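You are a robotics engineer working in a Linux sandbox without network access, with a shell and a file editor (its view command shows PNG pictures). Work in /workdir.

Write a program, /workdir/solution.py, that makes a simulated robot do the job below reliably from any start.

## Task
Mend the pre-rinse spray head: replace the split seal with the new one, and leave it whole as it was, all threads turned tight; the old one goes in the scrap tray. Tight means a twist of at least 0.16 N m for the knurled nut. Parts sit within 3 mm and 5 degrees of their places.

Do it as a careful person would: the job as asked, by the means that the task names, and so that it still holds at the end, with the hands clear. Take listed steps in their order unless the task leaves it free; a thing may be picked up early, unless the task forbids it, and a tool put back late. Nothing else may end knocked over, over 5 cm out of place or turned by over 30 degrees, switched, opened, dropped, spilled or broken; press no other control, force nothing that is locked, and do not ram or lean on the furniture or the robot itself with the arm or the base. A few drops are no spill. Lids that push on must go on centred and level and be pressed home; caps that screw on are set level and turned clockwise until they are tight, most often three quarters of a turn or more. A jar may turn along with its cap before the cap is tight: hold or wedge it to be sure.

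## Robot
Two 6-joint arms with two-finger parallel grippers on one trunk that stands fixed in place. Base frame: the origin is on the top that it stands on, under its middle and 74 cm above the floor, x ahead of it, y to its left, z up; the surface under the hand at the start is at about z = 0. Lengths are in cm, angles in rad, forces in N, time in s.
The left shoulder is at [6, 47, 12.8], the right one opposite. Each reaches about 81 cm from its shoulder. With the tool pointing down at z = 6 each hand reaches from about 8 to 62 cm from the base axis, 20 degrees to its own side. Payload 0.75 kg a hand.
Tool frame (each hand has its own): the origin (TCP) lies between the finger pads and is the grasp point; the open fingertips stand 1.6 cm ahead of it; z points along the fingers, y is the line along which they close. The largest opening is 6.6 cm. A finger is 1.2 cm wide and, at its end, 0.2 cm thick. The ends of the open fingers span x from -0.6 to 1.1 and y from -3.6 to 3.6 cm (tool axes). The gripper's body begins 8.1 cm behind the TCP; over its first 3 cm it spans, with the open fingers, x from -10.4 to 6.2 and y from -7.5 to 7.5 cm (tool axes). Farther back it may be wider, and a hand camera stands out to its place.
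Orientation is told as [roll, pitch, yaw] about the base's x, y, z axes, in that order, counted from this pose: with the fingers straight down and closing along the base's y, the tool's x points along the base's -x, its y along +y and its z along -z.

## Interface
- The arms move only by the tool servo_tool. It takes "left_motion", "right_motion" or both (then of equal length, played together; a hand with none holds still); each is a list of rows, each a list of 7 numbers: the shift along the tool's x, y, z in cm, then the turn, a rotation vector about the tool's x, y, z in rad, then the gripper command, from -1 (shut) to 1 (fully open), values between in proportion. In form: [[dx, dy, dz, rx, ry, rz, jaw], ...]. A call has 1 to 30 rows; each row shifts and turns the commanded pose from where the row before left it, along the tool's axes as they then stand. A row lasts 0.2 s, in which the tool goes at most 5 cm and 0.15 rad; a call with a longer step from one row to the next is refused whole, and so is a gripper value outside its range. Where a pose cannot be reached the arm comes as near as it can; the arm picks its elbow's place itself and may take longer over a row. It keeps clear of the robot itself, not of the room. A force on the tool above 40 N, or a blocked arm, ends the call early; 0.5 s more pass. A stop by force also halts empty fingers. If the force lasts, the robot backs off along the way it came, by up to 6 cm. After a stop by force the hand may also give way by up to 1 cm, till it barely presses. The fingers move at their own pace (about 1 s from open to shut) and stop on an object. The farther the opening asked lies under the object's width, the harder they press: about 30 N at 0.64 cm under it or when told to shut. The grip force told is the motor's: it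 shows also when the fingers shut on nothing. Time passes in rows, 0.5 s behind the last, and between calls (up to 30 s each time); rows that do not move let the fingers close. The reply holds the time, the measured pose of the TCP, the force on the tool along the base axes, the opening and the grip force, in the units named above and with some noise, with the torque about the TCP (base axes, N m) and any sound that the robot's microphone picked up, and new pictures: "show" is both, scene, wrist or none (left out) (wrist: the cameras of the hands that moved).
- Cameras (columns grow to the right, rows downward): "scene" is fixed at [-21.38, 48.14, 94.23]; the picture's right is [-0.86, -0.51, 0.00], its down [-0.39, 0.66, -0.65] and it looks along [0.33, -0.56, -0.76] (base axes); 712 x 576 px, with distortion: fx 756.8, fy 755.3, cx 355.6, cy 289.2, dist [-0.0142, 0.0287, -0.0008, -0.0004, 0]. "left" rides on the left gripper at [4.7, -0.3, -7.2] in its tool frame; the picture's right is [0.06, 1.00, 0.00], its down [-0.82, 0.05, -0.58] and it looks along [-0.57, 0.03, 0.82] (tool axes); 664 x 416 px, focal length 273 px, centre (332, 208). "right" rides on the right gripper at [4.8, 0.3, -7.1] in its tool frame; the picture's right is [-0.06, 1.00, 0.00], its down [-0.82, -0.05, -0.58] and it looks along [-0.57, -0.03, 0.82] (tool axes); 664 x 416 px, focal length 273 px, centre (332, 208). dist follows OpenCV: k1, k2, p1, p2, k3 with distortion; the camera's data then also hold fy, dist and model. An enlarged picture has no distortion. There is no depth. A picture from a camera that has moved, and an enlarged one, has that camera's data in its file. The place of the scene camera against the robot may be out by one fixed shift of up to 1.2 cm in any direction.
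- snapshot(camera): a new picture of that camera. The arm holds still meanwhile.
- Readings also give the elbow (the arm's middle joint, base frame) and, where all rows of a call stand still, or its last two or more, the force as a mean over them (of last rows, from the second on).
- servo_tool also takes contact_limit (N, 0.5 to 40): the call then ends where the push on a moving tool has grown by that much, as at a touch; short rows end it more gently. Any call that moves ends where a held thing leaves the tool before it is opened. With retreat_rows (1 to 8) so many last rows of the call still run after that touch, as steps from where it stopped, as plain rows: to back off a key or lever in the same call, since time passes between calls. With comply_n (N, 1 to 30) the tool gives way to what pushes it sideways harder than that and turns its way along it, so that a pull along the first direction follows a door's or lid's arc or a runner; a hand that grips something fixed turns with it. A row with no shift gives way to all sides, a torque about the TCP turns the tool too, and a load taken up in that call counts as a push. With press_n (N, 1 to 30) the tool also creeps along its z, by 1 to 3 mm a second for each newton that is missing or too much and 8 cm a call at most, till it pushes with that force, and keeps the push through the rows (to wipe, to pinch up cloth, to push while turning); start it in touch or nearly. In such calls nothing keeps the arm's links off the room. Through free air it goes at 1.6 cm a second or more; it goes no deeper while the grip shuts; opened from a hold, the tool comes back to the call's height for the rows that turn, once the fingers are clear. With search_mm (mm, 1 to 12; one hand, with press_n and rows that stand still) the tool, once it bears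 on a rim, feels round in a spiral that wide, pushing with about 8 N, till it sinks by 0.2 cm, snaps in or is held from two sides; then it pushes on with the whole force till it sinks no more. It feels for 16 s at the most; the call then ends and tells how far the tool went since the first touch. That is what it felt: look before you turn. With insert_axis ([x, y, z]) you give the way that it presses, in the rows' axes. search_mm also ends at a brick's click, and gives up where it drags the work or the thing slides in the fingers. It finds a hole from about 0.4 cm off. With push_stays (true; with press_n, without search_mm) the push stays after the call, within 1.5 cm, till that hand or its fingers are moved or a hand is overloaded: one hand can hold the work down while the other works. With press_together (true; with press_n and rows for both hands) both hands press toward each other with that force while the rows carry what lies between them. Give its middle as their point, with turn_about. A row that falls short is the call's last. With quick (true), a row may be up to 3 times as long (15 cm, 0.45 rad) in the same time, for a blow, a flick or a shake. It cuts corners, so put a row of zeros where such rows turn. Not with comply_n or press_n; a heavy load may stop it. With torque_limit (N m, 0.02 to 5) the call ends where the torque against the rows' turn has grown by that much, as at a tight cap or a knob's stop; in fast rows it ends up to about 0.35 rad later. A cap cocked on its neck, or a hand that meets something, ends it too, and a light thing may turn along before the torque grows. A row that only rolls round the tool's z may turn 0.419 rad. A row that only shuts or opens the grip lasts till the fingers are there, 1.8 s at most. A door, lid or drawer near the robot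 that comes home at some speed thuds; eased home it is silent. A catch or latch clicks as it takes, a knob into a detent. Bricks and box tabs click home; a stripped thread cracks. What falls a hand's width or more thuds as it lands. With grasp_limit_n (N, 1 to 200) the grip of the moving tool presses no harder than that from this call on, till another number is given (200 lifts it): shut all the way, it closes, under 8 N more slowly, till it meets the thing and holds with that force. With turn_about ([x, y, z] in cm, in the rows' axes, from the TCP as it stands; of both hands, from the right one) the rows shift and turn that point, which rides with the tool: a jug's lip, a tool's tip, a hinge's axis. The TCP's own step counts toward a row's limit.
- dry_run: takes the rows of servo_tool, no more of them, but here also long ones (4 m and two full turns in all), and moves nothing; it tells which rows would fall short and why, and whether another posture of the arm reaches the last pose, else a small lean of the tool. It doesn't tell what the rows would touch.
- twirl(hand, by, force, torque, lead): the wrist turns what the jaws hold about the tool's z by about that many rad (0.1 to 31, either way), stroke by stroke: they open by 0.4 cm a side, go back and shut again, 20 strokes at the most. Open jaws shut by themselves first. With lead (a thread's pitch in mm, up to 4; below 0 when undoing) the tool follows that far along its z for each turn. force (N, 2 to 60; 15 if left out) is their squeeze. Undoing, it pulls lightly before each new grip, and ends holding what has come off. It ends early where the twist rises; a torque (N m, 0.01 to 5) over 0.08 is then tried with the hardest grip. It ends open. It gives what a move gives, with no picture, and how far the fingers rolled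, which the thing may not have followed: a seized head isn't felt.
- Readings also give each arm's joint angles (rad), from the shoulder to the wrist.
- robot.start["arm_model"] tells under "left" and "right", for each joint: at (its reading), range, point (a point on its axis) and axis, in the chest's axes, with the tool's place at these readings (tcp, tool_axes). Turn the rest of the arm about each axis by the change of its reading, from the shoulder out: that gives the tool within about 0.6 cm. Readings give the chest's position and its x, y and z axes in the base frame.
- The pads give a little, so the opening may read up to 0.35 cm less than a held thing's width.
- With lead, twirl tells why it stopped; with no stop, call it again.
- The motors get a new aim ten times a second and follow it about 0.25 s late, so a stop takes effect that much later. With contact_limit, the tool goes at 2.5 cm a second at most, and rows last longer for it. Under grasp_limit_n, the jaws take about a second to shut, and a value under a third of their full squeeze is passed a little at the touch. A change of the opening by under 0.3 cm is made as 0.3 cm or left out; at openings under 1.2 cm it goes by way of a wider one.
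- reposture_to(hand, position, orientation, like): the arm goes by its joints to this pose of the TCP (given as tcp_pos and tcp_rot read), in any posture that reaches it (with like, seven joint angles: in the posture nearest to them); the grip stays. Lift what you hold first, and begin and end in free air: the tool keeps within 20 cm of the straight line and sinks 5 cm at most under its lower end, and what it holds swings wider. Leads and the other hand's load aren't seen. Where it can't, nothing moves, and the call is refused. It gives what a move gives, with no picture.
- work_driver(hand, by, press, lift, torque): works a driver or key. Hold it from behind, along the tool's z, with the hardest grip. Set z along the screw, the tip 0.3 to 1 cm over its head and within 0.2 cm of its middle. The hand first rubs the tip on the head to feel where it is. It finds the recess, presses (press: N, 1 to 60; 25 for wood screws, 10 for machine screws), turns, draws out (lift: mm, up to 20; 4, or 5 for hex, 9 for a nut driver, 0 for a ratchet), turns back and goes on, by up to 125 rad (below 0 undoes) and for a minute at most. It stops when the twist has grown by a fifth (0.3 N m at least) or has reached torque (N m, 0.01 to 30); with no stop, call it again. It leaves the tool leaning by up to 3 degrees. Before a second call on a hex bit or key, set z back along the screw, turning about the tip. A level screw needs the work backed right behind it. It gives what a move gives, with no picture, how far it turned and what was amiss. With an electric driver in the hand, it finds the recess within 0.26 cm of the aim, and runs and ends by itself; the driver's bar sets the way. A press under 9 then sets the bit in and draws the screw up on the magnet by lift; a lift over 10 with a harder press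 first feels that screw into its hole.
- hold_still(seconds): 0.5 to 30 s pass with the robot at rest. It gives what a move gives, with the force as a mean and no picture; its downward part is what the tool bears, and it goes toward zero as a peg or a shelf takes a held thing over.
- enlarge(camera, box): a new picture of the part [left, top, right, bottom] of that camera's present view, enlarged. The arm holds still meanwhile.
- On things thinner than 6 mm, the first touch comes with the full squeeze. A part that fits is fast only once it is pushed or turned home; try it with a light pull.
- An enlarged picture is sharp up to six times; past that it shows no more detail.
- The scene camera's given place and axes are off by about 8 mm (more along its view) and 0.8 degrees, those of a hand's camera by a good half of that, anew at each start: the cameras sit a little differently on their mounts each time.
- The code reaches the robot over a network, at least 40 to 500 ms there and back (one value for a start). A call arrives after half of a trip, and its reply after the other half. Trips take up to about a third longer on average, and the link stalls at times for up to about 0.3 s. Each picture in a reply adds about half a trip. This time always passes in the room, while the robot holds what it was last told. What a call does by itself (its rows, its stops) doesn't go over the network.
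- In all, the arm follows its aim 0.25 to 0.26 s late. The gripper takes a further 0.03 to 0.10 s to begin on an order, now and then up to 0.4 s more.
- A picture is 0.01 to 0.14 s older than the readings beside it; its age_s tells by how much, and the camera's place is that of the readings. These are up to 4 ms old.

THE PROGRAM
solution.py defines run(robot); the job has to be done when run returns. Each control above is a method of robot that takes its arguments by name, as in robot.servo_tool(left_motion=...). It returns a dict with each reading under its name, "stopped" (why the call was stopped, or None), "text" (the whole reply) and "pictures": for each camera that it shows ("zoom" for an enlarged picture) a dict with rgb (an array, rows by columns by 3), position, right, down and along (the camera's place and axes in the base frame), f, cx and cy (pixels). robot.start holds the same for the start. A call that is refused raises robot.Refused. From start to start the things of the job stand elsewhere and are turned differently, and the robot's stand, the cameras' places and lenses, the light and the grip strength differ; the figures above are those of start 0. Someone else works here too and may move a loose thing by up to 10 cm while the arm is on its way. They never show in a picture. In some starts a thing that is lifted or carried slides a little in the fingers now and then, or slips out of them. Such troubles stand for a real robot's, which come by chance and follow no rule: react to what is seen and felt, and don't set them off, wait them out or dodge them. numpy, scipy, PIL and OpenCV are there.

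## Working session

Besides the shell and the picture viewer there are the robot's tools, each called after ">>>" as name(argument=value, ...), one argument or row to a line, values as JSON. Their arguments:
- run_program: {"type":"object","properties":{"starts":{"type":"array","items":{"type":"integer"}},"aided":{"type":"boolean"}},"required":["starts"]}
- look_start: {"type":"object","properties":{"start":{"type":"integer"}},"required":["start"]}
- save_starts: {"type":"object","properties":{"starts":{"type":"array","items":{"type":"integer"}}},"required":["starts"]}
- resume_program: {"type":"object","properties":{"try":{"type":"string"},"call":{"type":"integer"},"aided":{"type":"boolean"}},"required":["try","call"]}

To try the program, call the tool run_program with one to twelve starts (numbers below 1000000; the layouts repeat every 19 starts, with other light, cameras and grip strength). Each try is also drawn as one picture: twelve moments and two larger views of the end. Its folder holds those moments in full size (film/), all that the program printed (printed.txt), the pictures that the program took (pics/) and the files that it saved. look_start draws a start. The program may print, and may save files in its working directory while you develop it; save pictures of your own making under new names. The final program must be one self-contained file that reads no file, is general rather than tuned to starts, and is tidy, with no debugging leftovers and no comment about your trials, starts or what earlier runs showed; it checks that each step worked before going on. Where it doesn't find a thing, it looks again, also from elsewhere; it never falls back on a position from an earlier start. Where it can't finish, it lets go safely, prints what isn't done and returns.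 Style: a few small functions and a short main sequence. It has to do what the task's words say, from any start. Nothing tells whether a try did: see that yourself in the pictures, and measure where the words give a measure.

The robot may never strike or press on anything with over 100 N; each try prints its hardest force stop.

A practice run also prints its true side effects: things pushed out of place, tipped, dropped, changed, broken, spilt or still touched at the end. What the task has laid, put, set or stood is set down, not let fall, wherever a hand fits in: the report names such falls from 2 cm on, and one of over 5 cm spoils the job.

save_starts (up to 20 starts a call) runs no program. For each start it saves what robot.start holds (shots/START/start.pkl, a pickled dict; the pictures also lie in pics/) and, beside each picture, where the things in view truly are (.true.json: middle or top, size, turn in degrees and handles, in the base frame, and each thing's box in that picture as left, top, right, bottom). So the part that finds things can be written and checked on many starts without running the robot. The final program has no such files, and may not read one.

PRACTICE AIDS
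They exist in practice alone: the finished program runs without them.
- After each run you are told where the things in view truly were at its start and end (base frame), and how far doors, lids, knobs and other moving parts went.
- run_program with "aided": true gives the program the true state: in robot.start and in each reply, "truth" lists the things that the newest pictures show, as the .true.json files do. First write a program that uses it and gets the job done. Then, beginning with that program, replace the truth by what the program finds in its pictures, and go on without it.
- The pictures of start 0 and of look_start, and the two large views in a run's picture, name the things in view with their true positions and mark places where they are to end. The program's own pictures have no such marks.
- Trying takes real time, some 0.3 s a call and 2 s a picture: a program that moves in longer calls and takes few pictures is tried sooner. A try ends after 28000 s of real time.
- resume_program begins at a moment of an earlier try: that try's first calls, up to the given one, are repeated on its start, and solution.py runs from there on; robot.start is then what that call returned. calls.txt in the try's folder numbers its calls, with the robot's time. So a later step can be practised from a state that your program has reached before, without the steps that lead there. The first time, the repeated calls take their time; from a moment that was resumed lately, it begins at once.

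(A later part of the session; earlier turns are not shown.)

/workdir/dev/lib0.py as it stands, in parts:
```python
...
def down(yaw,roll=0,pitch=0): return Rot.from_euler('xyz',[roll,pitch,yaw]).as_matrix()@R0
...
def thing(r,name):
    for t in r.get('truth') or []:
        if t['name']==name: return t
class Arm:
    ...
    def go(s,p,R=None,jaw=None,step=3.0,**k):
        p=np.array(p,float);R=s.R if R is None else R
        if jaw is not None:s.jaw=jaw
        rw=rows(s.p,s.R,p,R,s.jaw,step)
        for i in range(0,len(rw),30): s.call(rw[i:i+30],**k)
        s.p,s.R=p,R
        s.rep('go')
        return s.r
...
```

```bash
cd /workdir; cut -c1-260 runs/004_start18/printed.txt | head -90; ls runs/004_start18 runs/004_start18/pics; cat > dev/tile.py <<'E'
import sys,cv2,numpy as np,os
def tile(files,cols=2,out='/workdir/dev/t.png',scale=1.0):
    ims=[]
    for f in files:
        i=cv2.imread(f) if isinstance(f,str) else f
        if scale!=1: i=cv2.resize(i,None,fx=scale,fy=scale,interpolation=cv2.INTER_AREA)
        if isinstance(f,str): cv2.putText(i,os.path.basename(f),(5,15),0,0.5,(0,255,255),1)
        ims.append(i)
    H=max(i.shape[0] for i in ims);W=max(i.shape[1] for i in ims)
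    rows=-(-len(ims)//cols)
    o=np.zeros((rows*H,cols*W,3),np.uint8)
    for k,i in enumerate(ims): o[k//cols*H:k//cols*H+i.shape[0],k%cols*W:k%cols*W+i.shape[1]]=i
    cv2.imwrite(out,o)
if __name__=='__main__':
    tile(sys.argv[3:],int(sys.argv[1]),scale=float(sys.argv[2]))
E
python3 dev/tile.py 3 1 $(ls runs/004_start18/pics/*.png | grep -v /000_)
```

```text
go t 1.2 cmd [ 27.5 -28.   24. ] meas-cmd [ 0.27 -0.07 -0.13] rot [-0.802  0.63   0.004] F [8.6, 7.1, 5.2] T [-0.23, 0.13, 0.02] w 6.6 0.0 None
clock: 1.2
left_tcp_pos: [30.05, 47.07, 31.35]
left_tcp_rot: [0.002, 0.009, -0.002]
left_force: [-1.1, 1.1, -1.0]
left_wrist_torque: [-0.07, 0.02, -0.05]
left_grip_width: 6.6
left_grasp_force: 0.1
left_joint angles: [-0.002, -0.347, 0.0, 1.639, -0.002, 1.861, -0.005]
left_elbow: [1.4, 46.99, 42.99]
right_tcp_pos: [27.77, -28.07, 23.87]
right_tcp_rot: [-0.014, 0.011, 0.0]
right_force: [8.6, 7.1, 5.2]
right_wrist_torque: [-0.23, 0.13, 0.02]
right_grip_width: 6.6
right_grasp_force: 0.0
right_joint angles: [0.717, -0.222, 0.0, 1.778, -0.002, 1.604, 0.716]
right_elbow: [5.41, -47.51, 43.39]
right joints allow a turn about the tool's z of: [2.269, -3.665]
chest position: [-0.0, 0.0, 12.81]
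chest axes: [[1.0, 0.0, 0.0], [0.0, 1.0, 0.0], [0.0, 0.0, 1.0]]
go t 3.1 cmd [ 22.5 -13.   22. ] meas-cmd [ 0.06 -0.25  0.18] rot [-0.172 -0.286 -0.   ] F [-4.2, -9.9, -4.8] T [0.06, -0.06, 0.01] w 6.6 0.1 None
taken dict_keys(['stopped', 'text', 'taken', 'truth', 'pictures'])
go t 4.5 cmd [ 22.5 -13.   17. ] meas-cmd [0.17 0.03 0.61] rot [ 0.344 -0.516  0.002] F [-0.2, 1.6, 4.7] T [-0.23, 0.12, 0.0] w 6.6 0.1 None
go t 5.7 cmd [ 22.5 -13.   14. ] meas-cmd [0.2  0.05 0.65] rot [ 0.229 -0.516  0.001] F [-0.5, 1.5, 3.9] T [-0.19, 0.06, -0.06] w 6.6 0.1 None
still t 6.8 cmd [ 22.5 -13.   14. ] meas-cmd [0.22 0.03 0.55] rot [ 0.229 -0.516  0.001] F [-0.5, 0.7, 4.8] T [-0.23, 0.13, -0.02] w 6.6 0.1 None
still t 7.6 cmd [ 22.5 -13.   14. ] meas-cmd [0.22 0.02 0.52] rot [ 0.229 -0.516  0.001] F [-0.8, 0.7, 4.3] T [-0.26, 0.14, 0.01] w 6.6 0.1 None
still t 8.5 cmd [ 22.5 -13.   14. ] meas-cmd [0.22 0.01 0.5 ] rot [ 0.229 -0.516  0.001] F [-0.4, 1.2, 4.3] T [-0.17, 0.09, -0.03] w 6.6 0.2 None
go t 9.4 cmd [ 22.6 -13.   14. ] meas-cmd [0.11 0.   0.5 ] rot [ 0.115 -0.401  0.   ] F [0.1, 0.3, 4.2] T [-0.18, 0.08, -0.02] w 6.6 0.0 None
go t 10.3 cmd [ 22.7 -13.   14. ] meas-cmd [ 0.01 -0.02  0.4 ] rot [ 0.    -0.401  0.   ] F [-2.5, -2.4, 2.0] T [-0.21, 0.11, -0.06] w 6.6 0.1 None
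go t 11.3 cmd [ 22.8 -13.   14. ] meas-cmd [-0.08 -0.02  0.38] rot [ 0.    -0.401  0.   ] F [-0.9, -3.3, 2.6] T [-0.15, 0.09, -0.02] w 6.6 0.2 None
go t 12.2 cmd [ 22.9 -13.   14. ] meas-cmd [-0.04 -0.08  0.3 ] rot [-0.115 -0.286 -0.   ] F [-3.6, -4.9, 0.2] T [-0.08, 0.04, -0.05] w 6.6 0.1 None
go t 13.1 cmd [ 23. -13.  14.] meas-cmd [-0.1  -0.09  0.3 ] rot [-0.115 -0.286 -0.   ] F [-4.7, -5.6, -0.1] T [-0.06, 0.05, -0.03] w 6.6 0.0 None
go t 13.9 cmd [ 23.1 -13.   14. ] meas-cmd [-0.08 -0.14  0.29] rot [-0.114 -0.287  0.114] F [-4.3, -5.5, 0.6] T [-0.06, 0.03, -0.01] w 6.6 0.1 None
go t 14.8 cmd [ 23. -13.  14.] meas-cmd [ 0.03 -0.13  0.29] rot [-0.114 -0.287  0.114] F [-3.5, -5.2, 0.6] T [-0.05, 0.06, -0.03] w 6.6 0.0 None
go t 15.7 cmd [ 22.9 -13.   14. ] meas-cmd [ 0.14 -0.13  0.28] rot [-0.114 -0.287  0.114] F [-1.6, -3.1, 1.9] T [-0.05, 0.05, 0.0] w 6.6 0.1 None
go t 16.6 cmd [ 22.8 -13.   14. ] meas-cmd [ 0.23 -0.13  0.27] rot [-0.114 -0.287  0.114] F [0.3, -0.4, 2.6] T [-0.14, 0.12, 0.04] w 6.6 0.1 None
go t 17.4 cmd [ 22.7 -13.   14. ] meas-cmd [ 0.25 -0.07  0.26] rot [-0.115 -0.286 -0.   ] F [0.8, -0.7, 2.6] T [-0.17, 0.11, 0.02] w 6.6 0.1 None
go t 18.3 cmd [ 22.6 -13.   14. ] meas-cmd [ 0.26 -0.07  0.23] rot [-0.115 -0.286 -0.   ] F [2.5, 2.8, 4.0] T [-0.23, 0.11, 0.0] w 6.6 0.0 None
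go t 19.2 cmd [ 22.5 -13.   14. ] meas-cmd [0.22 0.   0.2 ] rot [-0.172 -0.286 -0.   ] F [2.6, 2.5, 3.4] T [-0.1, 0.03, 0.01] w 6.6 0.0 None
go t 20.1 cmd [ 22.5 -12.9  14. ] meas-cmd [ 0.17 -0.08  0.19] rot [-0.172 -0.286 -0.   ] F [-1.8, -4.0, -0.5] T [-0.01, 0.02, 0.01] w 6.6 0.0 None
go t 20.9 cmd [ 22.5 -12.8  14. ] meas-cmd [ 0.15 -0.15  0.2 ] rot [-0.172 -0.286 -0.   ] F [-0.8, -4.1, 0.0] T [-0.01, 0.03, 0.01] w 6.6 0.0 None
go t 21.8 cmd [ 22.5 -12.7  14. ] meas-cmd [ 0.12 -0.22  0.2 ] rot [-0.172 -0.286 -0.   ] F [-3.2, -8.5, -1.9] T [0.06, -0.04, 0.05] w 6.6 0.0 None
go t 22.7 cmd [ 22.5 -12.6  14. ] meas-cmd [ 0.11 -0.32  0.16] rot [-0.172 -0.286 -0.   ] F [-5.0, -10.6, -2.3] T [0.12, -0.02, 0.05] w 6.6 0.2 None
go t 23.6 cmd [ 22.5 -12.5  14. ] meas-cmd [ 0.12 -0.31  0.11] rot [-0.172 -0.286 -0.   ] F [-4.3, -10.7, -3.9] T [0.09, -0.04, -0.01] w 6.6 0.0 None
go t 24.5 cmd [ 22.5 -12.4  14. ] meas-cmd [ 0.12 -0.17  0.17] rot [-0.115 -0.286 -0.   ] F [-4.1, -9.9, -3.2] T [0.29, -0.11, -0.01] w 6.6 0.1 None
go t 25.4 cmd [ 22.5 -12.5  14. ] meas-cmd [ 0.12 -0.05  0.17] rot [-0.115 -0.286 -0.   ] F [-2.7, -5.3, -0.7] T [0.1, -0.01, 0.03] w 6.6 0.1 None
go t 26.3 cmd [ 22.5 -12.6  14. ] meas-cmd [0.12 0.05 0.17] rot [-0.115 -0.286 -0.   ] F [-0.2, -0.1, 1.7] T [0.01, -0.02, -0.01] w 6.6 0.1 None
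go t 27.1 cmd [ 22.5 -12.7  14. ] meas-cmd [0.11 0.14 0.16] rot [-0.115 -0.286 -0.   ] F [2.4, 2.4, 2.8] T [-0.05, 0.02, 0.0] w 6.6 0.1 None
go t 28.1 cmd [ 22.5 -12.8  14. ] meas-cmd [0.1  0.21 0.12] rot [-0.172 -0.286 -0.   ] F [1.9, 4.7, 2.8] T [-0.09, 0.09, -0.03] w 6.6 0.1 None
go t 29.0 cmd [ 22.5 -12.9  14. ] meas-cmd [ 0.03  0.16 -0.07] rot [-0.516 -0.229 -0.001] F [2.5, 7.0, 2.5] T [-0.14, 0.08, -0.04] w 6.6 0.1 None
go t 29.9 cmd [ 22.5 -13.   14. ] meas-cmd [-0.02  0.17 -0.19] rot [-0.573 -0.115 -0.001] F [3.0, 7.1, 2.6] T [-0.24, 0.14, -0.03] w 6.6 0.1 None
go t 30.7 cmd [ 22.5 -13.   14.1] meas-cmd [ 0.07  0.09 -0.33] rot [-0.688 -0.115 -0.001] F [0.6, 2.6, -0.8] T [0.16, -0.09, -0.04] w 6.6 0.1 None
go t 31.6 cmd [ 22.5 -13.   14.2] meas-cmd [ 0.05  0.06 -0.43] rot [-0.802  0.     0.   ] F [0.6, 0.0, -2.5] T [0.26, -0.12, -0.01] w 6.6 0.1 None
go t 32.5 cmd [ 22.5 -13.   14.3] meas-cmd [ 0.04  0.01 -0.51] rot [-0.917  0.115  0.001] F [0.1, 0.8, -3.3] T [0.26, -0.1, 0.0] w 6.6 0.0 None
go t 33.4 cmd [ 22.5 -13.   14.4] meas-cmd [ 0.   -0.08 -0.59] rot [-1.089  0.115  0.001] F [-2.1, -2.2, -4.3] T [0.24, -0.13, -0.04] w 6.6 0.0 None
go t 34.3 cmd [ 22.5 -13.   14.5] meas-cmd [ 0.   -0.08 -0.67] rot [-1.089  0.115  0.001] F [-1.8, -3.1, -5.0] T [0.22, -0.1, 0.01] w 6.6 0.0 None
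go t 35.2 cmd [ 22.5 -13.   14.6] meas-cmd [-0.02 -0.08 -0.67] rot [-1.203  0.172  0.002] F [-1.9, -3.3, -6.3] T [0.25, -0.12, -0.01] w 6.6 0.1 None
go t 36.1 cmd [ 22.5 -13.   14.5] meas-cmd [-0.02 -0.07 -0.54] rot [-1.203  0.172  0.002] F [-0.9, -0.6, -4.5] T [0.11, -0.02, -0.02] w 6.6 0.1 None
go t 37.0 cmd [ 22.5 -13.   14.4] meas-cmd [-0.01 -0.06 -0.42] rot [-1.203  0.172  0.002] F [0.0, 0.4, -0.6] T [-0.25, 0.13, 0.01] w 6.6 0.1 None
go t 37.8 cmd [ 22.5 -13.   14.3] meas-cmd [ 0.03  0.   -0.32] rot [-0.974  0.115  0.001] F [2.2, 5.5, 1.5] T [-0.25, 0.12, -0.02] w 6.6 0.1 None
go t 38.7 cmd [ 22.5 -13.   14.2] meas-cmd [ 0.05  0.04 -0.22] rot [-0.859  0.     0.   ] F [1.8, 4.5, 2.0] T [-0.24, 0.09, 0.0] w 6.6 0.1 None
go t 39.6 cmd [ 22.5 -13.   14.1] meas-cmd [ 0.08  0.04 -0.19] rot [-0.688  0.     0.   ] F [4.2, 7.4, 2.9] T [-0.24, 0.12, -0.01] w 6.6 0.0 None
go t 40.5 cmd [ 22.5 -13.   14. ] meas-cmd [ 0.09  0.05 -0.11] rot [-0.688 -0.115 -0.001] F [1.7, 6.8, 3.1] T [-0.23, 0.14, -0.04] w 6.6 0.0 None
go t 44.0 cmd [ 22.5 -13.   15. ] meas-cmd [ 0.02 -0.13 -0.89] rot [-1.317  0.176 -0.391] F [-0.8, -1.4, -6.5] T [0.26, -0.17, 0.0] w 6.6 0.0 None
go t 45.9 cmd [ 22.5 -13.   15. ] meas-cmd [ 0.06 -0.12 -0.76] rot [-1.318  0.116 -0.104] F [-0.4, -0.1, -3.8] T [0.02, -0.06, -0.03] w 0.0 24.1 None
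go t 46.8 cmd [ 22.5 -13.   15. ] meas-cmd [ 0.07 -0.1  -0.74] rot [-1.203  0.116 -0.104] F [-0.2, -0.8, -3.9] T [0.02, -0.06, -0.02] w 0.0 24.1 None
go t 48.3 cmd [ 22.5 -13.   15. ] meas-cmd [ 0.12 -0.1  -0.7 ] rot [-1.203 -0.114 -0.102] F [1.2, 0.9, -3.8] T [0.13, -0.02, 0.0] w 3.3 0.1 None
go t 49.2 cmd [ 22.5 -13.   15. ] meas-cmd [ 0.12 -0.1  -0.68] rot [-1.203 -0.114 -0.102] F [1.6, 2.5, -1.8] T [-0.02, 0.1, 0.0] w 3.3 0.0 None
2.77 times; it has an f, cx and cy of its own
runs/004_start18:
calls.txt
film
film.png
log.pkl
pics
printed.txt
solution.py

runs/004_start18/pics:
000_left.json
000_left.png
000_right.json
000_right.png
000_scene.json
000_scene.png
003_right.json
003_right.png
005_right.json
005_right.png
008_right.json
008_right.png
056_right.json
056_right.png
059_right.json
059_right.png
063_right.json
063_right.png
064_zoom.json
064_zoom.png
065_scene.json
065_scene.png
```

View /workdir/dev/t.png

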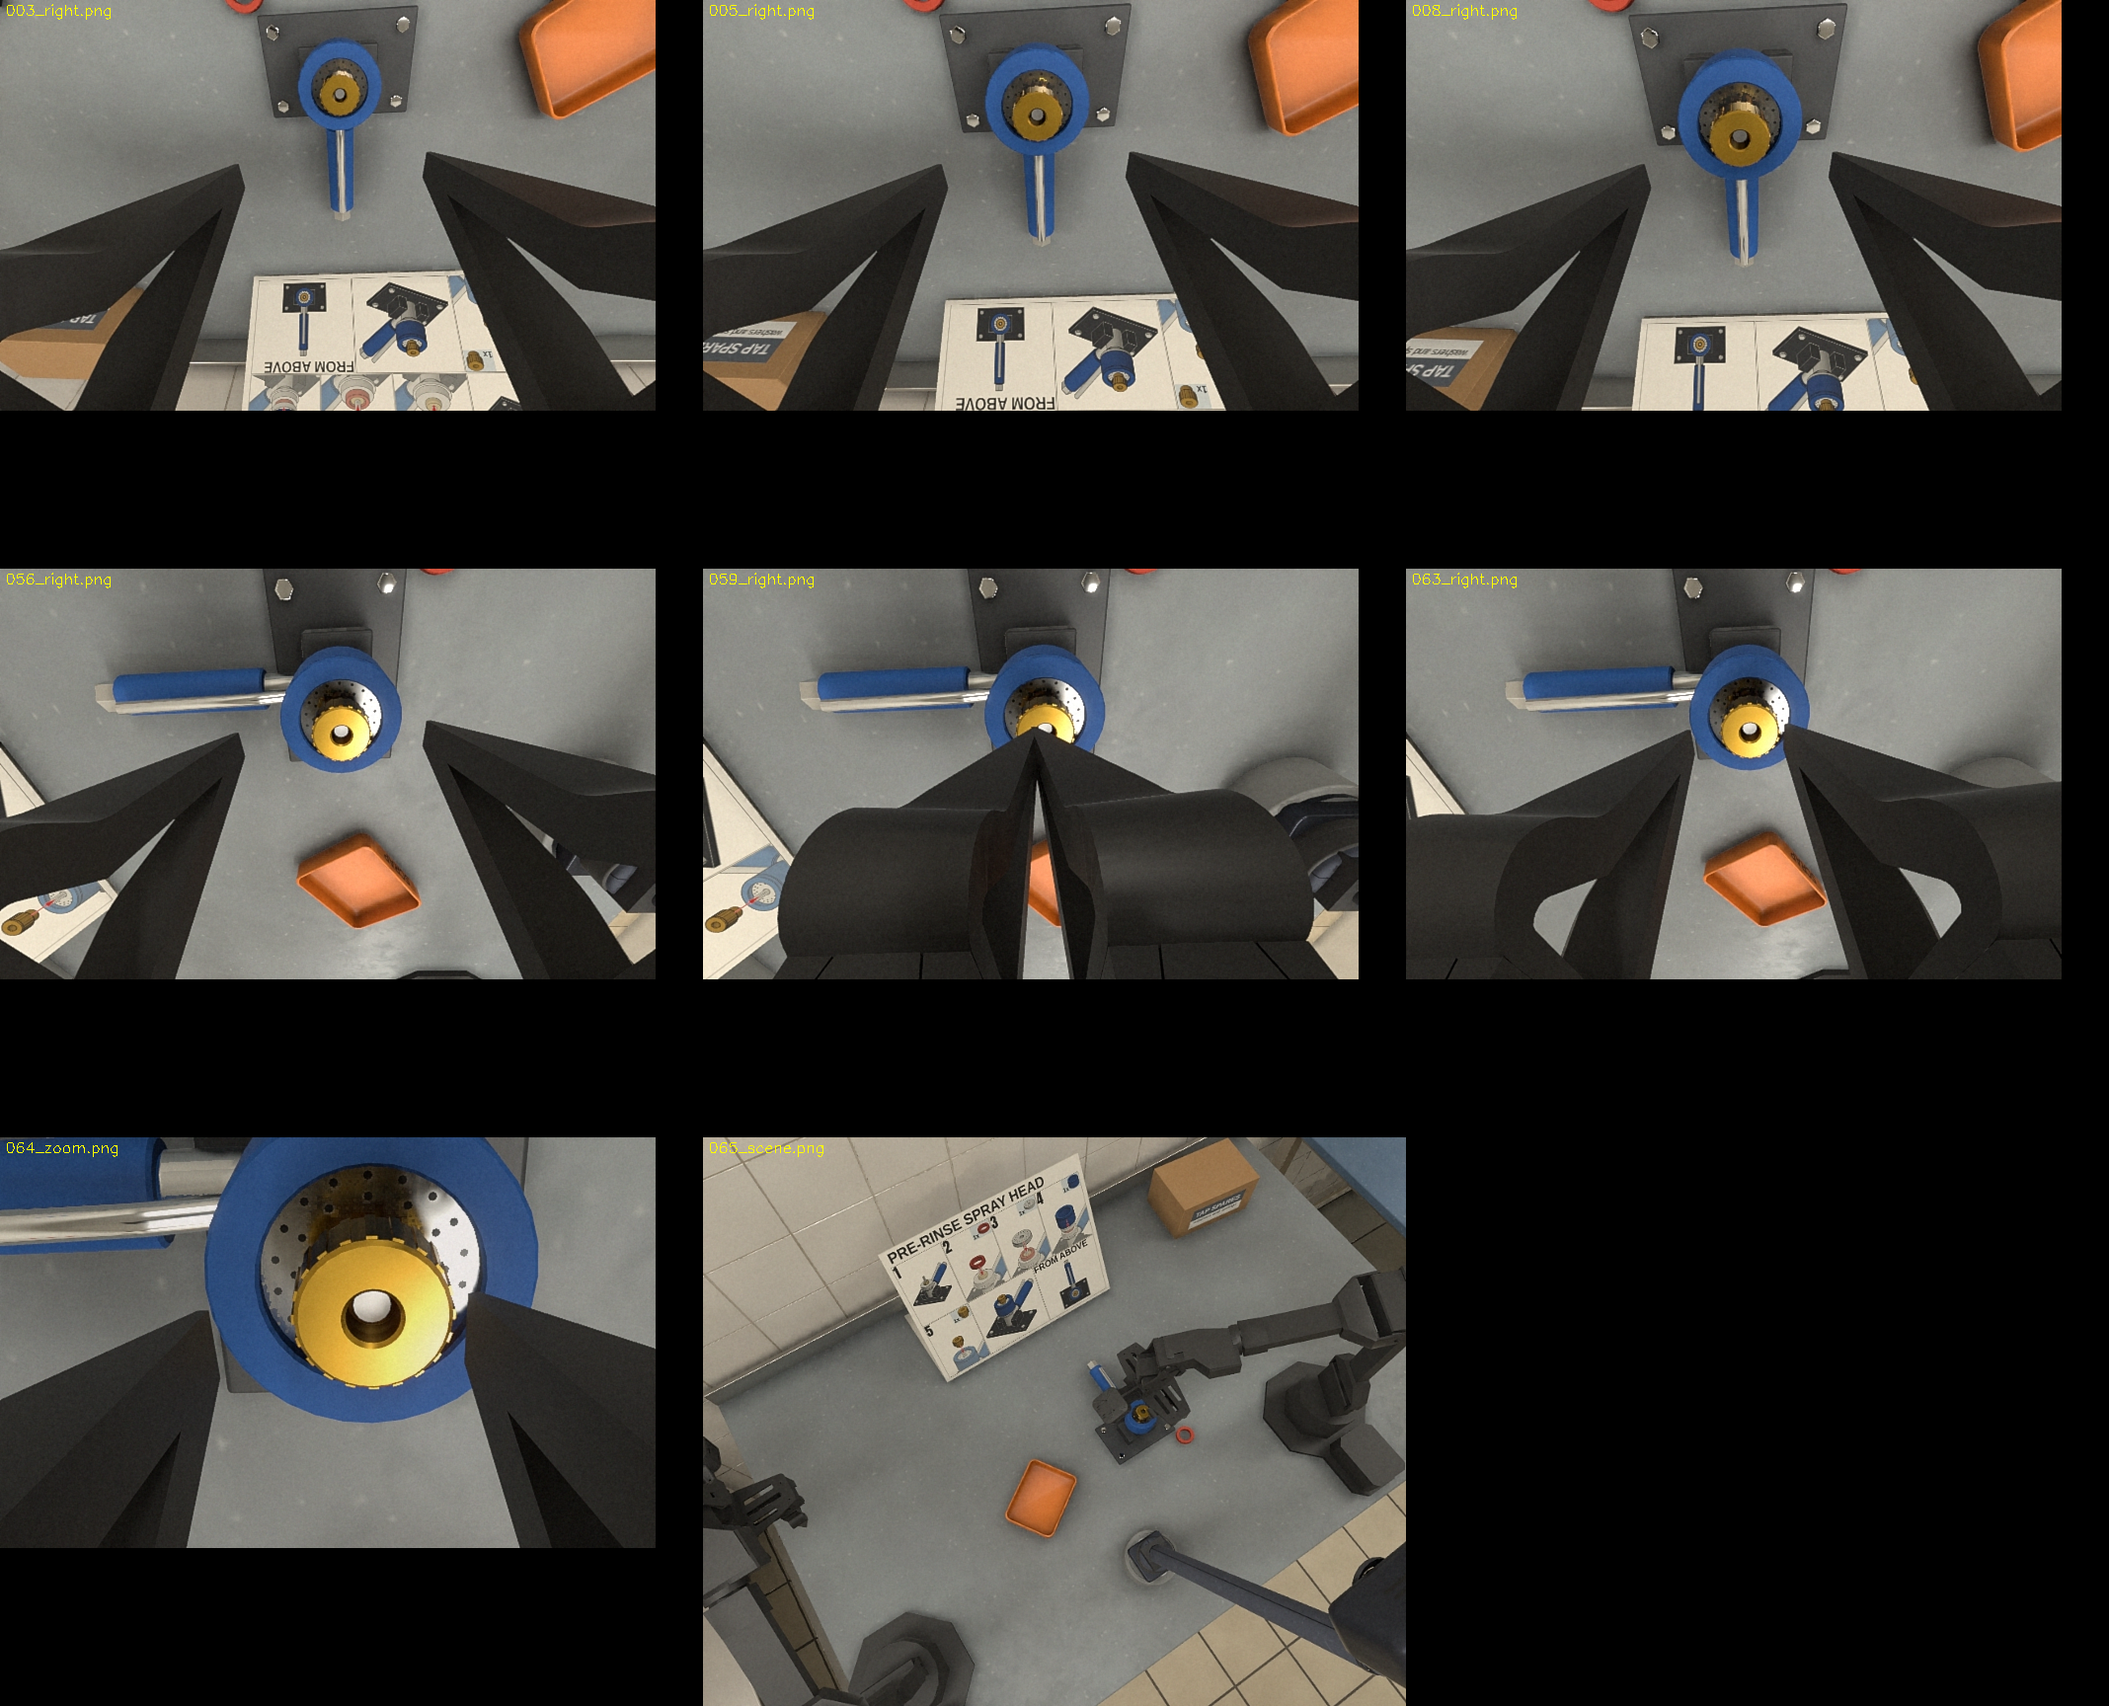

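```bash
cd /workdir; cat > dev/geo.py <<'E'
import numpy as np, json, cv2
np.set_printoptions(precision=3,suppress=True,linewidth=160)
def load(f):
    p=json.load(open(f.replace('.png','.json')))
    p={k:(np.array(v) if isinstance(v,list) else v) for k,v in p.items()}
    p['rgb']=cv2.imread(f)[...,::-1].copy();return p
def ray(p,u,v): return p['right']*(u-p['cx'])/p['f']+p['down']*(v-p['cy'])/p['f']+p['along']
def onz(p,u,v,z):
    d=ray(p,u,v);return p['position']+d*(z-p['position'][2])/d[2]
def proj(p,X):
    d=np.asarray(X,float)-p['position'];z=d@p['along']
    return np.stack([d@p['right']/z*p['f']+p['cx'],d@p['down']/z*p['f']+p['cy']],-1)
E
python3 -c "
from dev.geo import *
p=load('runs/003_start2/pics/005_zoom.png')
c=onz(p,1075-712,866-577,11.0);print('nut',c)
for u,v in [(818,900),(1179,836),(1234,1036),(865,1101)]: print('bolt',onz(p,u-712,v-577,0.9)-c)
for u,v in [(767,873),(1207,797),(1282,1071),(832,1152)]: print('corner',onz(p,u-712,v-577,0.6)-c)
"
cat dev/lib0.py > solution.py; cat >> solution.py <<'E'
def run(robot):
    c=np.array(thing(robot.start,'knurled nut')['centre'])
    a=Arm(robot,'right')
    log=[]
    def snap(box=None):
        r=robot.enlarge(camera='right',box=box) if box else robot.snapshot(camera='right'); log.append((a.r,r)); return r
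    a.go([c[0],c[1]-12,20],down(np.pi/2)); snap()
    a.go([c[0],c[1]-14,10],down(np.pi/2,0.5,0)); snap()
    a.go([c[0]+6,c[1]-14,10]); snap()
    a.go([c[0],c[1]-12,20],down(np.pi/2))
    a.go([c[0],c[1]-5,20],down(0.5));snap()
    for yaw in [0,0.8,1.57,-0.8]:
        for z in [22,14.5]:
            a.go([c[0],c[1],z],down(yaw)); snap()
            if z<20: snap([190,0,490,188])
    pickle.dump(log,open('log.pkl','wb'))
E
```

```text
nut [12.192 -9.474 11.   ]
bolt [  3.315   5.378 -10.1  ]
bolt [  3.19   -5.976 -10.1  ]
bolt [ -3.209  -5.854 -10.1  ]
bolt [ -3.026   5.493 -10.1  ]
corner [  4.539   6.65  -10.4  ]
corner [  4.333  -7.26  -10.4  ]
corner [ -4.454  -7.047 -10.4  ]
corner [ -4.271   6.776 -10.4  ]
```

>>> run_program(
  starts=[18],
  aided=true,
)

```text
start 18: the program ran to its end; ended at 31 s after 29 calls; force stops 0; side effects: none; picture: runs/005_start18/film.png
truly, at the start (base frame, cm): new seal middle [16.0, -20.8, 0.5], turned 78.0 degrees; spray face middle [22.5, -13.0, 8.4], turned -90.0 degrees; bumper ring middle [22.5, -13.0, 7.7], turned -90.0 degrees; knurled nut middle [22.5, -13.0, 9.9], turned -90.0 degrees; spray scrap top [20.6, 10.9, 0.4], turned -56.0 degrees; leaflet middle [62.2, -6.6, 13.3], turned -89.0 degrees
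truly, at the end (base frame, cm): new seal middle [16.0, -20.8, 0.5], turned 78.0 degrees; spray face middle [22.5, -13.0, 8.4], turned -90.0 degrees; bumper ring middle [22.5, -13.0, 7.7], turned -90.0 degrees; knurled nut middle [22.5, -13.0, 9.9], turned -90.0 degrees; spray scrap top [20.6, 10.9, 0.4], turned -56.0 degrees; scrap tray middle [20.6, 10.9, 1.3], turned -56.0 degrees; leaflet middle [62.2, -6.6, 13.3], turned -89.0 degrees
go t 3.4 cmd [ 22.5 -25.   20. ] meas-cmd [ 0.2   0.07 -0.24] rot [-0.801  0.177 -0.677] F [7.1, 8.8, 4.2] T [-0.28, 0.11, -0.01] w 6.6 0.0 None
go t 5.5 cmd [ 22.5 -27.   10. ] meas-cmd [0.29 0.14 0.57] rot [ 0.518 -1.661  0.176] F [-0.1, 1.8, 3.3] T [0.09, -0.28, 0.0] w 6.6 0.0 None
go t 6.9 cmd [ 28.5 -27.   10. ] meas-cmd [-0.17 -0.03  0.18] rot [ 0.115 -0.458  0.011] F [-8.7, -5.2, -1.1] T [0.1, -0.17, -0.13] w 6.6 0.0 None
go t 8.8 cmd [ 22.5 -25.   20. ] meas-cmd [ 0.09  0.07 -0.46] rot [-0.744  0.516 -0.106] F [5.1, 5.0, -1.5] T [0.26, -0.18, 0.0] w 6.6 0.3 None
go t 11.3 cmd [ 22.5 -18.   20. ] meas-cmd [ 0.03 -0.28  0.19] rot [-0.059 -0.489  0.056] F [-4.1, -8.9, -5.2] T [0.24, -0.07, 0.03] w 6.6 0.1 None
go t 13.3 cmd [ 22.5 -13.   22. ] meas-cmd [ 0.05 -0.22  0.21] rot [-0.228 -0.402  0.228] F [-3.9, -10.5, -6.1] T [0.24, -0.1, 0.02] w 6.6 0.1 None
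go t 14.8 cmd [ 22.5 -13.   14.5] meas-cmd [0.18 0.07 0.71] rot [ 0.115 -0.63   0.115] F [1.0, 1.7, 5.4] T [-0.16, 0.14, 0.02] w 6.6 0.1 None
go t 17.4 cmd [ 22.5 -13.   22. ] meas-cmd [ 0.11  0.1  -1.26] rot [-1.786  0.306 -0.502] F [0.8, 0.8, -5.9] T [0.21, -0.17, -0.01] w 6.6 0.0 None
go t 19.0 cmd [ 22.5 -13.   14.5] meas-cmd [0.17 0.08 0.64] rot [ 0.372 -0.603 -0.345] F [0.9, 0.9, 5.5] T [-0.22, 0.04, -0.01] w 6.6 0.1 None
go t 21.6 cmd [ 22.5 -13.   22. ] meas-cmd [ 0.    0.08 -1.25] rot [-1.89   0.403 -0.064] F [0.7, 1.0, -6.3] T [0.2, -0.11, 0.02] w 6.6 0.0 None
go t 23.1 cmd [ 22.5 -13.   14.5] meas-cmd [ 0.02 -0.03  0.53] rot [ 0.114 -0.516  0.057] F [-0.1, 1.9, 5.1] T [-0.21, 0.08, -0.02] w 6.6 0.0 None
go t 28.5 cmd [ 22.5 -13.   22. ] meas-cmd [ 0.05  0.12 -0.98] rot [-1.819  0.307  0.158] F [0.8, 0.2, -6.4] T [0.17, -0.09, 0.04] w 6.6 0.1 None
go t 30.1 cmd [ 22.5 -13.   14.5] meas-cmd [0.03 0.04 0.63] rot [ 0.233 -0.652 -0.056] F [0.4, 0.6, 5.0] T [-0.21, 0.04, 0.03] w 6.6 0.1 None
```

```bash
cd /workdir; python3 dev/tile.py 3 0.75 $(ls runs/005_start18/pics/*.png | grep -v /000_ | grep -v zoom)
```

```text
(no output)
```

View /workdir/dev/t.png

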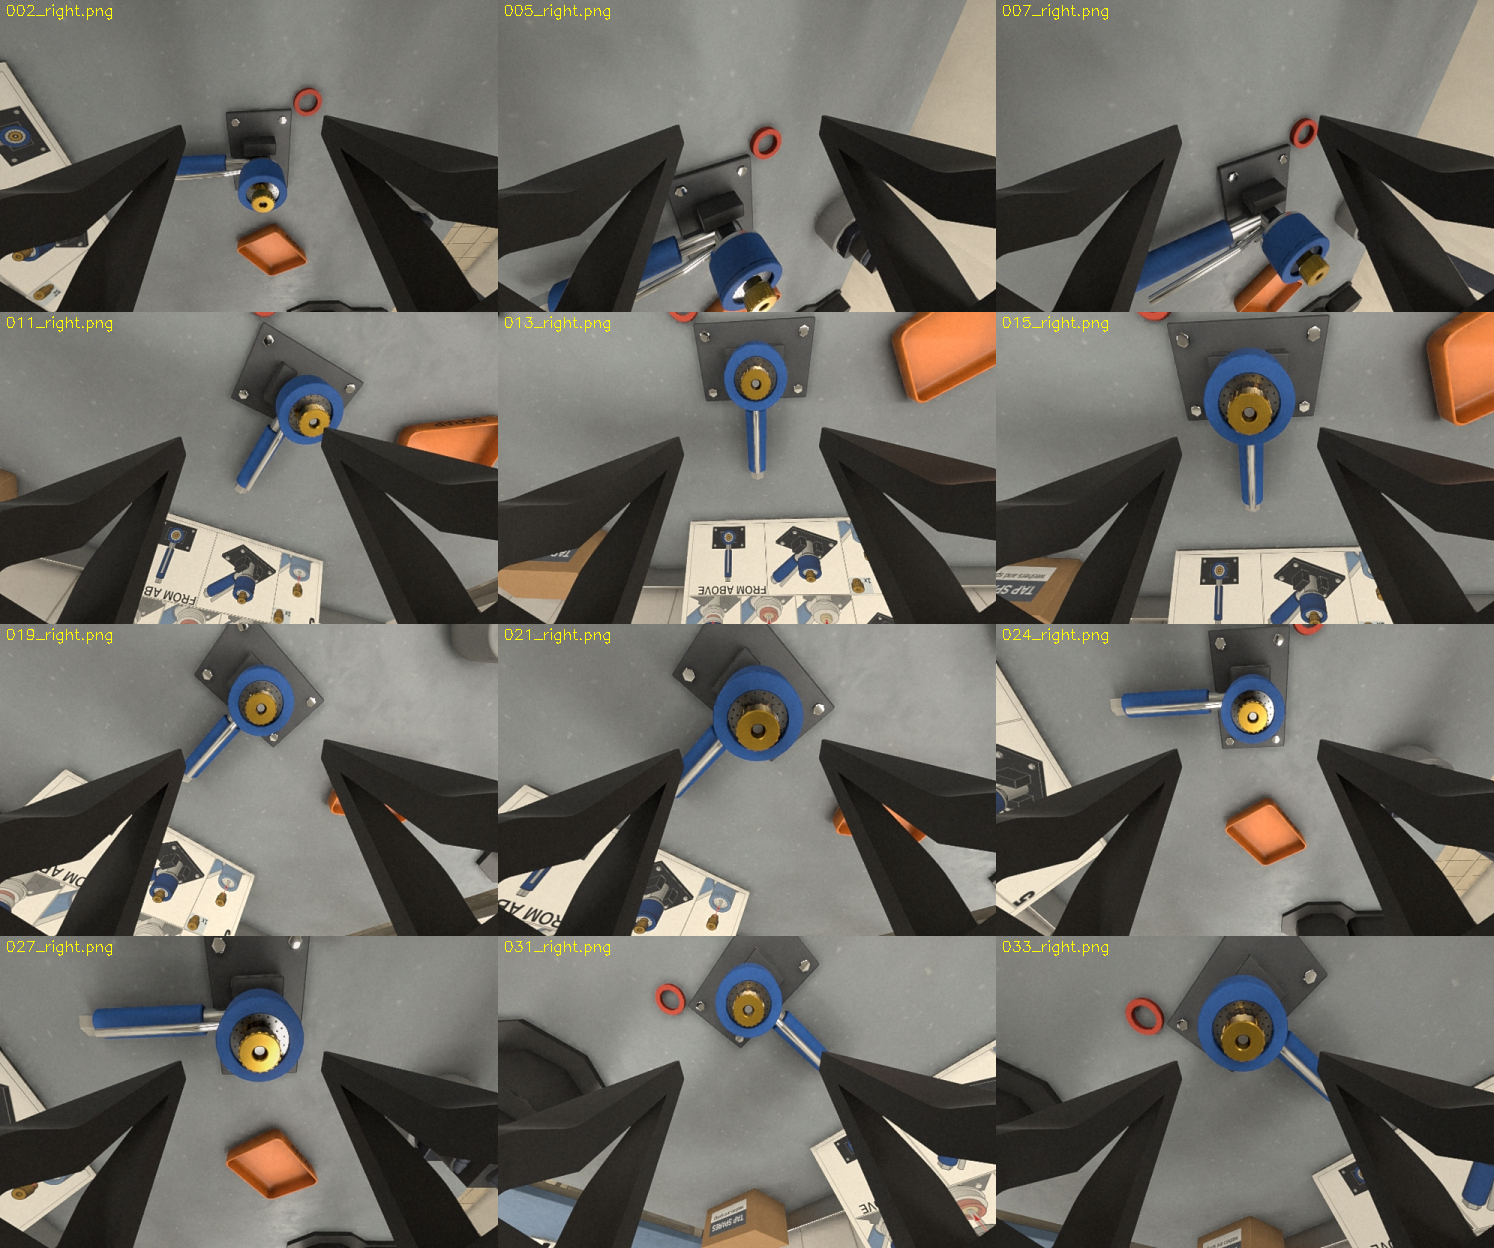

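```bash
cd /workdir; python3 dev/tile.py 2 1 $(ls runs/005_start18/pics/*zoom.png)
```

```text
(no output)
```

View /workdir/dev/t.png

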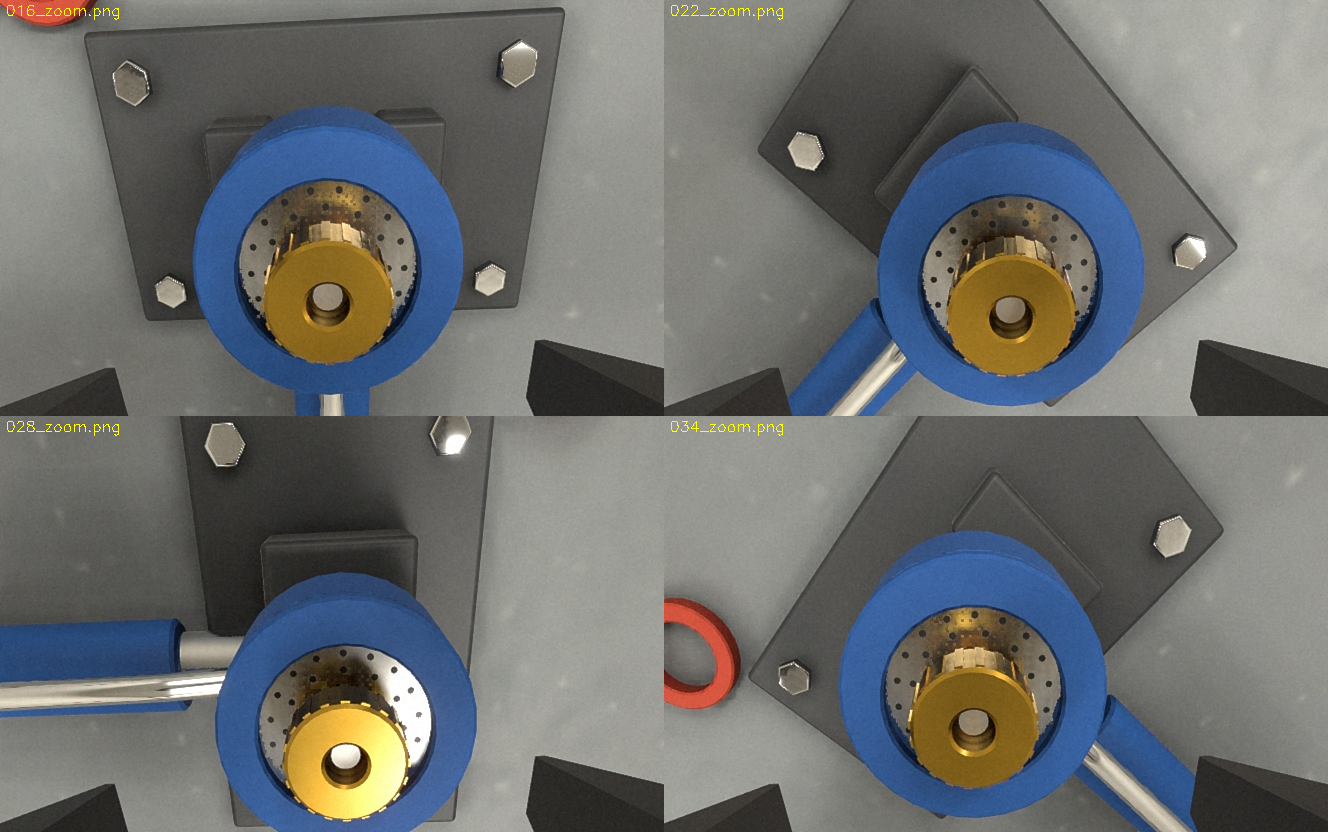

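```bash
cd /workdir; cat > dev/fit0.py <<'E'
import numpy as np, cv2, json, glob, pickle
from scipy.spatial.transform import Rotation as Rot
from scipy.optimize import least_squares
from scipy.ndimage import map_coordinates
from dev.geo import load
np.set_printoptions(precision=3,suppress=True,linewidth=170)
def channels(rgb):
    x=cv2.GaussianBlur(rgb.astype(np.float32),(0,0),0.7)
    r,g,b=x[...,0],x[...,1],x[...,2];s=x.mean(2)
    return dict(dark=-np.log(s+8),blue=(b-r)/110,gold=(r-b)/130,red=(r-g)/130,lum=s)
def cam(p):
    A=np.stack([p['right'],p['down'],p['along']],1);u,_,v=np.linalg.svd(A);return np.array(p['position'],float),u@v
def project(p,c,A,X):
    d=(X-c)@A;return d[:,:2]/d[:,2:]*p['f']+[p['cx']-.5,p['cy']-.5]
def plate(c,hx,hy,z0,z1,n=14):
    P=[];T=[];N=[]
    for nx,ny in [(1,0),(0,1),(-1,0),(0,-1)]:
        nr=np.array([nx,ny,0.]);t=np.array([-ny,nx,0.]);o=nr*[hx,hy,0];L=hy if nx else hx
        z=z0 if (c-o)@nr>0 else z1
        for s in np.linspace(-1,1,int(n*L/4.5)):
            P.append(o+t*s*(L-.4)+[0,0,z]);T.append(t);N.append(nr)
    return np.array(P),np.array(T),np.array(N)
def cyl(c,o,ax,r,h0,h1,n=48,ns=6,cref=None):
    ax=ax/np.linalg.norm(ax);e1=np.cross([0,1.,0],ax);e1/=np.linalg.norm(e1);e2=np.cross(ax,e1)
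    a=np.arange(n)*2*np.pi/n;rad=np.outer(np.cos(a),e1)+np.outer(np.sin(a),e2);tan=np.cross(ax,rad)
    cr=c if cref is None else cref
    vis=rad@(cr-o)>r
    up=(cr-o)@ax>(h0+h1)/2
    h=np.where(vis==up,h0,h1)
    P=o+rad*r+np.outer(h,ax);N=rad
    d=c-o;dx,dy=d@e1,d@e2;D=np.hypot(dx,dy)
    if ns:
        a0=np.arctan2(dy,dx);da=np.arccos(min(1,r/D))
        for s in(-1,1):
            rr=np.cos(a0+s*da)*e1+np.sin(a0+s*da)*e2;hs=np.linspace(h0,h1,ns+2)[1:-1]
            P=np.vstack([P,o+rr*r+np.outer(hs,ax)]);tan=np.vstack([tan,np.tile(ax,(ns,1))]);N=np.vstack([N,np.tile(rr,(ns,1))])
    return P,tan,N
def hidden(c,X,r,z0,z1):
    t=np.linspace(z0,z1,6)[:,None]
    k=(t-X[:,2])/(c[2]-X[:,2]);q=X[None,:,:2]+k[...,None]*(c[:2]-X[:,:2])
    return ((np.linalg.norm(q,axis=2)<r)&(k>0.01)).any(0)
def search(ch,q,n,L,lum):
    t=np.arange(-L,L+.01,.5);tg=n[:,::-1]*[1,-1]
    prof=0
    for s in(-1.5,0,1.5):
        pts=q[:,None]+t[None,:,None]*n[:,None]+s*tg[:,None]
        prof=prof+map_coordinates(ch,[pts[...,1],pts[...,0]],order=1,mode='nearest')/3
    l=map_coordinates(lum,[pts[...,1],pts[...,0]],order=1,mode='nearest')
    g=prof[:,:-4]-prof[:,4:];tt=t[2:-2]
    k=np.argmax(g*np.exp(-.5*(tt/L)**2),1).clip(1,len(tt)-2);i=np.arange(len(q))
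    a,b,cc=g[i,k-1],g[i,k],g[i,k+1]
    off=tt[k]+.5*np.clip(.5*(a-cc)/np.minimum(a-2*b+cc,-1e-6),-1,1)
    H,W=ch.shape
    ok=(b>0.08)&(q[:,0]>3)&(q[:,1]>3)&(q[:,0]<W-4)&(q[:,1]<H-4)
    return off,ok
FING=[np.array([[0,250],[242,160],[254,190],[184,416],[0,416]]),np.array([[664,203],[430,148],[422,182],[524,416],[664,416]])]
def model(m,c,cref):
    Z=np.array([0,0,1.]);O=np.zeros(3)
    out=[('dark',)+plate(cref,m['hx'],m['hy'],0.0,m['pz']),
     ('blue',)+cyl(c,O,Z,m['rr'],m['rz0'],m['rz1'],ns=0,cref=cref)]
    P,T,N=cyl(c,O,Z,m['ri'],m['rz1'],m['rz1'],ns=0,cref=cref);k=N@cref>-0.0*m['ri'];out.append(('blue',P[k],T[k],-N[k]))
    P,T,N=cyl(c,O,Z,m['nr'],m['nz'],m['nz'],ns=0,n=24,cref=cref);k=N@cref<0;out.append(('gold',P[k],T[k],N[k]))
    ax=np.array([np.cos(m['hs']),0,np.sin(m['hs'])])
    P,T,N=cyl(c,np.array([0,0,m['hz']]),ax,m['hr'],m['h0'],m['h1'],n=16,ns=14,cref=cref);k=np.ones(len(P),bool);k[:16]=np.abs(N[:16,1])>.5
    out.append(('blue',P[k],T[k],N[k]))
    return out
def measure(p,ch,c,A,m,L):
    obs=[]
    fm=np.zeros((416,664),np.uint8);cv2.fillPoly(fm,FING,1);fm=cv2.dilate(fm,np.ones((9,9)))
    for j,(nm,P,T,N) in enumerate(model(m,c,c)):
        q=project(p,c,A,P);t=project(p,c,A,P+.01*T)-q;n=t[:,::-1]*[1,-1];n/=np.linalg.norm(n,axis=1)[:,None]
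        n*=np.sign(((project(p,c,A,P+.01*N)-q)*n).sum(1))[:,None]
        off,ok=search(ch[nm],q,n,L,ch['lum'])
        q0=(q+.5-[p['cx'],p['cy']])/p['f']*272.7+[332,208]
        ok&=fm[q0[:,1].clip(0,415).astype(int),q0[:,0].clip(0,663).astype(int)]==0
        if j in(0,4): ok&=~hidden(c,P,3.1,5.8,9.6)&~hidden(c,P,1.5,9,11.2)
        if j==2: ok&=~hidden(c,P,1.4,9.4,11)
        obs.append((q+n*off[:,None],n,ok))
    return obs
def resid(p,c,A,m,cref,obs):
    return np.concatenate([((project(p,c,A,P)-e)*n).sum(1)[ok] for (nm,P,T,N),(e,n,ok) in zip(model(m,c,cref),obs)])
def moved(c,A,x):
    Q=Rot.from_rotvec(x[3:6]).as_matrix();piv=np.array([0,0,8.]);return Q@(c-piv)+piv+x[:3],Q@A
def track(p,ch,c,A,m,Ls=(24,16,10,6,4,4)):
    for L in Ls:
        obs=measure(p,ch,c,A,m,L)
        s=least_squares(lambda x:np.r_[resid(p,*moved(c,A,x),m,c,obs),x[:3]*.3,x[3:]*5],np.zeros(6),loss='cauchy',f_scale=max(.4,L/8),max_nfev=12)
        c,A=moved(c,A,s.x)
    return c,A,obs
def draw(p,c,A,m,obs,k=2):
    im=cv2.resize(p['rgb'][...,::-1],None,fx=k,fy=k)
    for (nm,P,T,N),(e,n,ok) in zip(model(m,c,c),obs):
        for q,o in zip(project(p,c,A,P),ok): cv2.circle(im,tuple(int(v) for v in (q+.5)*k),1,(0,255,0) if o else (0,0,255),-1)
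    return im
M=dict(hx=4.5,hy=7.0,pz=0.6,rr=2.9,rz0=6.0,rz1=9.4,ri=1.95,nr=1.2,nz=11.0,hs=0.15,hz=3.5,hr=1.3,h0=4.5,h1=15.)
E
cat > dev/b1.py <<'E'
from dev.fit0 import *
from dev.tile import tile
fs=sorted(glob.glob('runs/005_start18/pics/0[0-9][0-9]_right.png'))[1:]
H=np.array([22.5,-13,0]);m=dict(M)
V=[]
for f in fs:
    p=load(f);ch=channels(p['rgb']);c0,A0=cam(p);c0=c0-H
    c,A,obs=track(p,ch,c0,A0,m);V.append([p,ch,c,A,obs,c0,A0])
    print(f[-13:],c-c0,np.degrees(Rot.from_matrix(A@A0.T).as_rotvec()),np.median(np.abs(resid(p,c,A,m,c,obs))))
tile([draw(v[0],v[2],v[3],m,v[4],1) for v in V],3,scale=0.9)
E
python3 -m dev.b1
```

```text
002_right.png [ 0.499 -0.312  0.246] [-1.792 -0.795  0.265] 0.27003410086624624
005_right.png [ 0.44  -0.289  0.133] [-1.788 -0.666  1.821] 0.3773250232158107
007_right.png [ 0.412 -0.388 -0.105] [-1.59  -0.03   1.523] 0.23041136909289472
011_right.png [ 1.06  -0.8    0.098] [-0.562  0.026  4.382] 0.3244545238215237
013_right.png [ 0.193 -0.307 -0.025] [-0.888 -0.656  0.459] 0.16509295217866968
015_right.png [ 0.14  -0.246  0.032] [-0.854 -0.591  0.901] 0.24219111688674388
019_right.png [ 0.538 -0.341  0.114] [-1.328 -0.327  1.973] 0.351984275786279
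021_right.png [ 0.606 -0.413  0.191] [-1.105 -0.304  3.575] 0.2590997174027149
024_right.png [ 0.867 -0.116  0.184] [-1.504 -0.463  2.612] 0.48954798660814997
027_right.png [ 1.021 -0.     0.26 ] [-1.654 -0.096  4.547] 0.3994804636688271
031_right.png [ 0.159 -0.076  0.059] [-0.476 -0.984 -1.47 ] 0.29179431957561225
033_right.png [0.183 0.084 0.106] [-0.611 -0.761 -1.954] 0.26247525362110347
```

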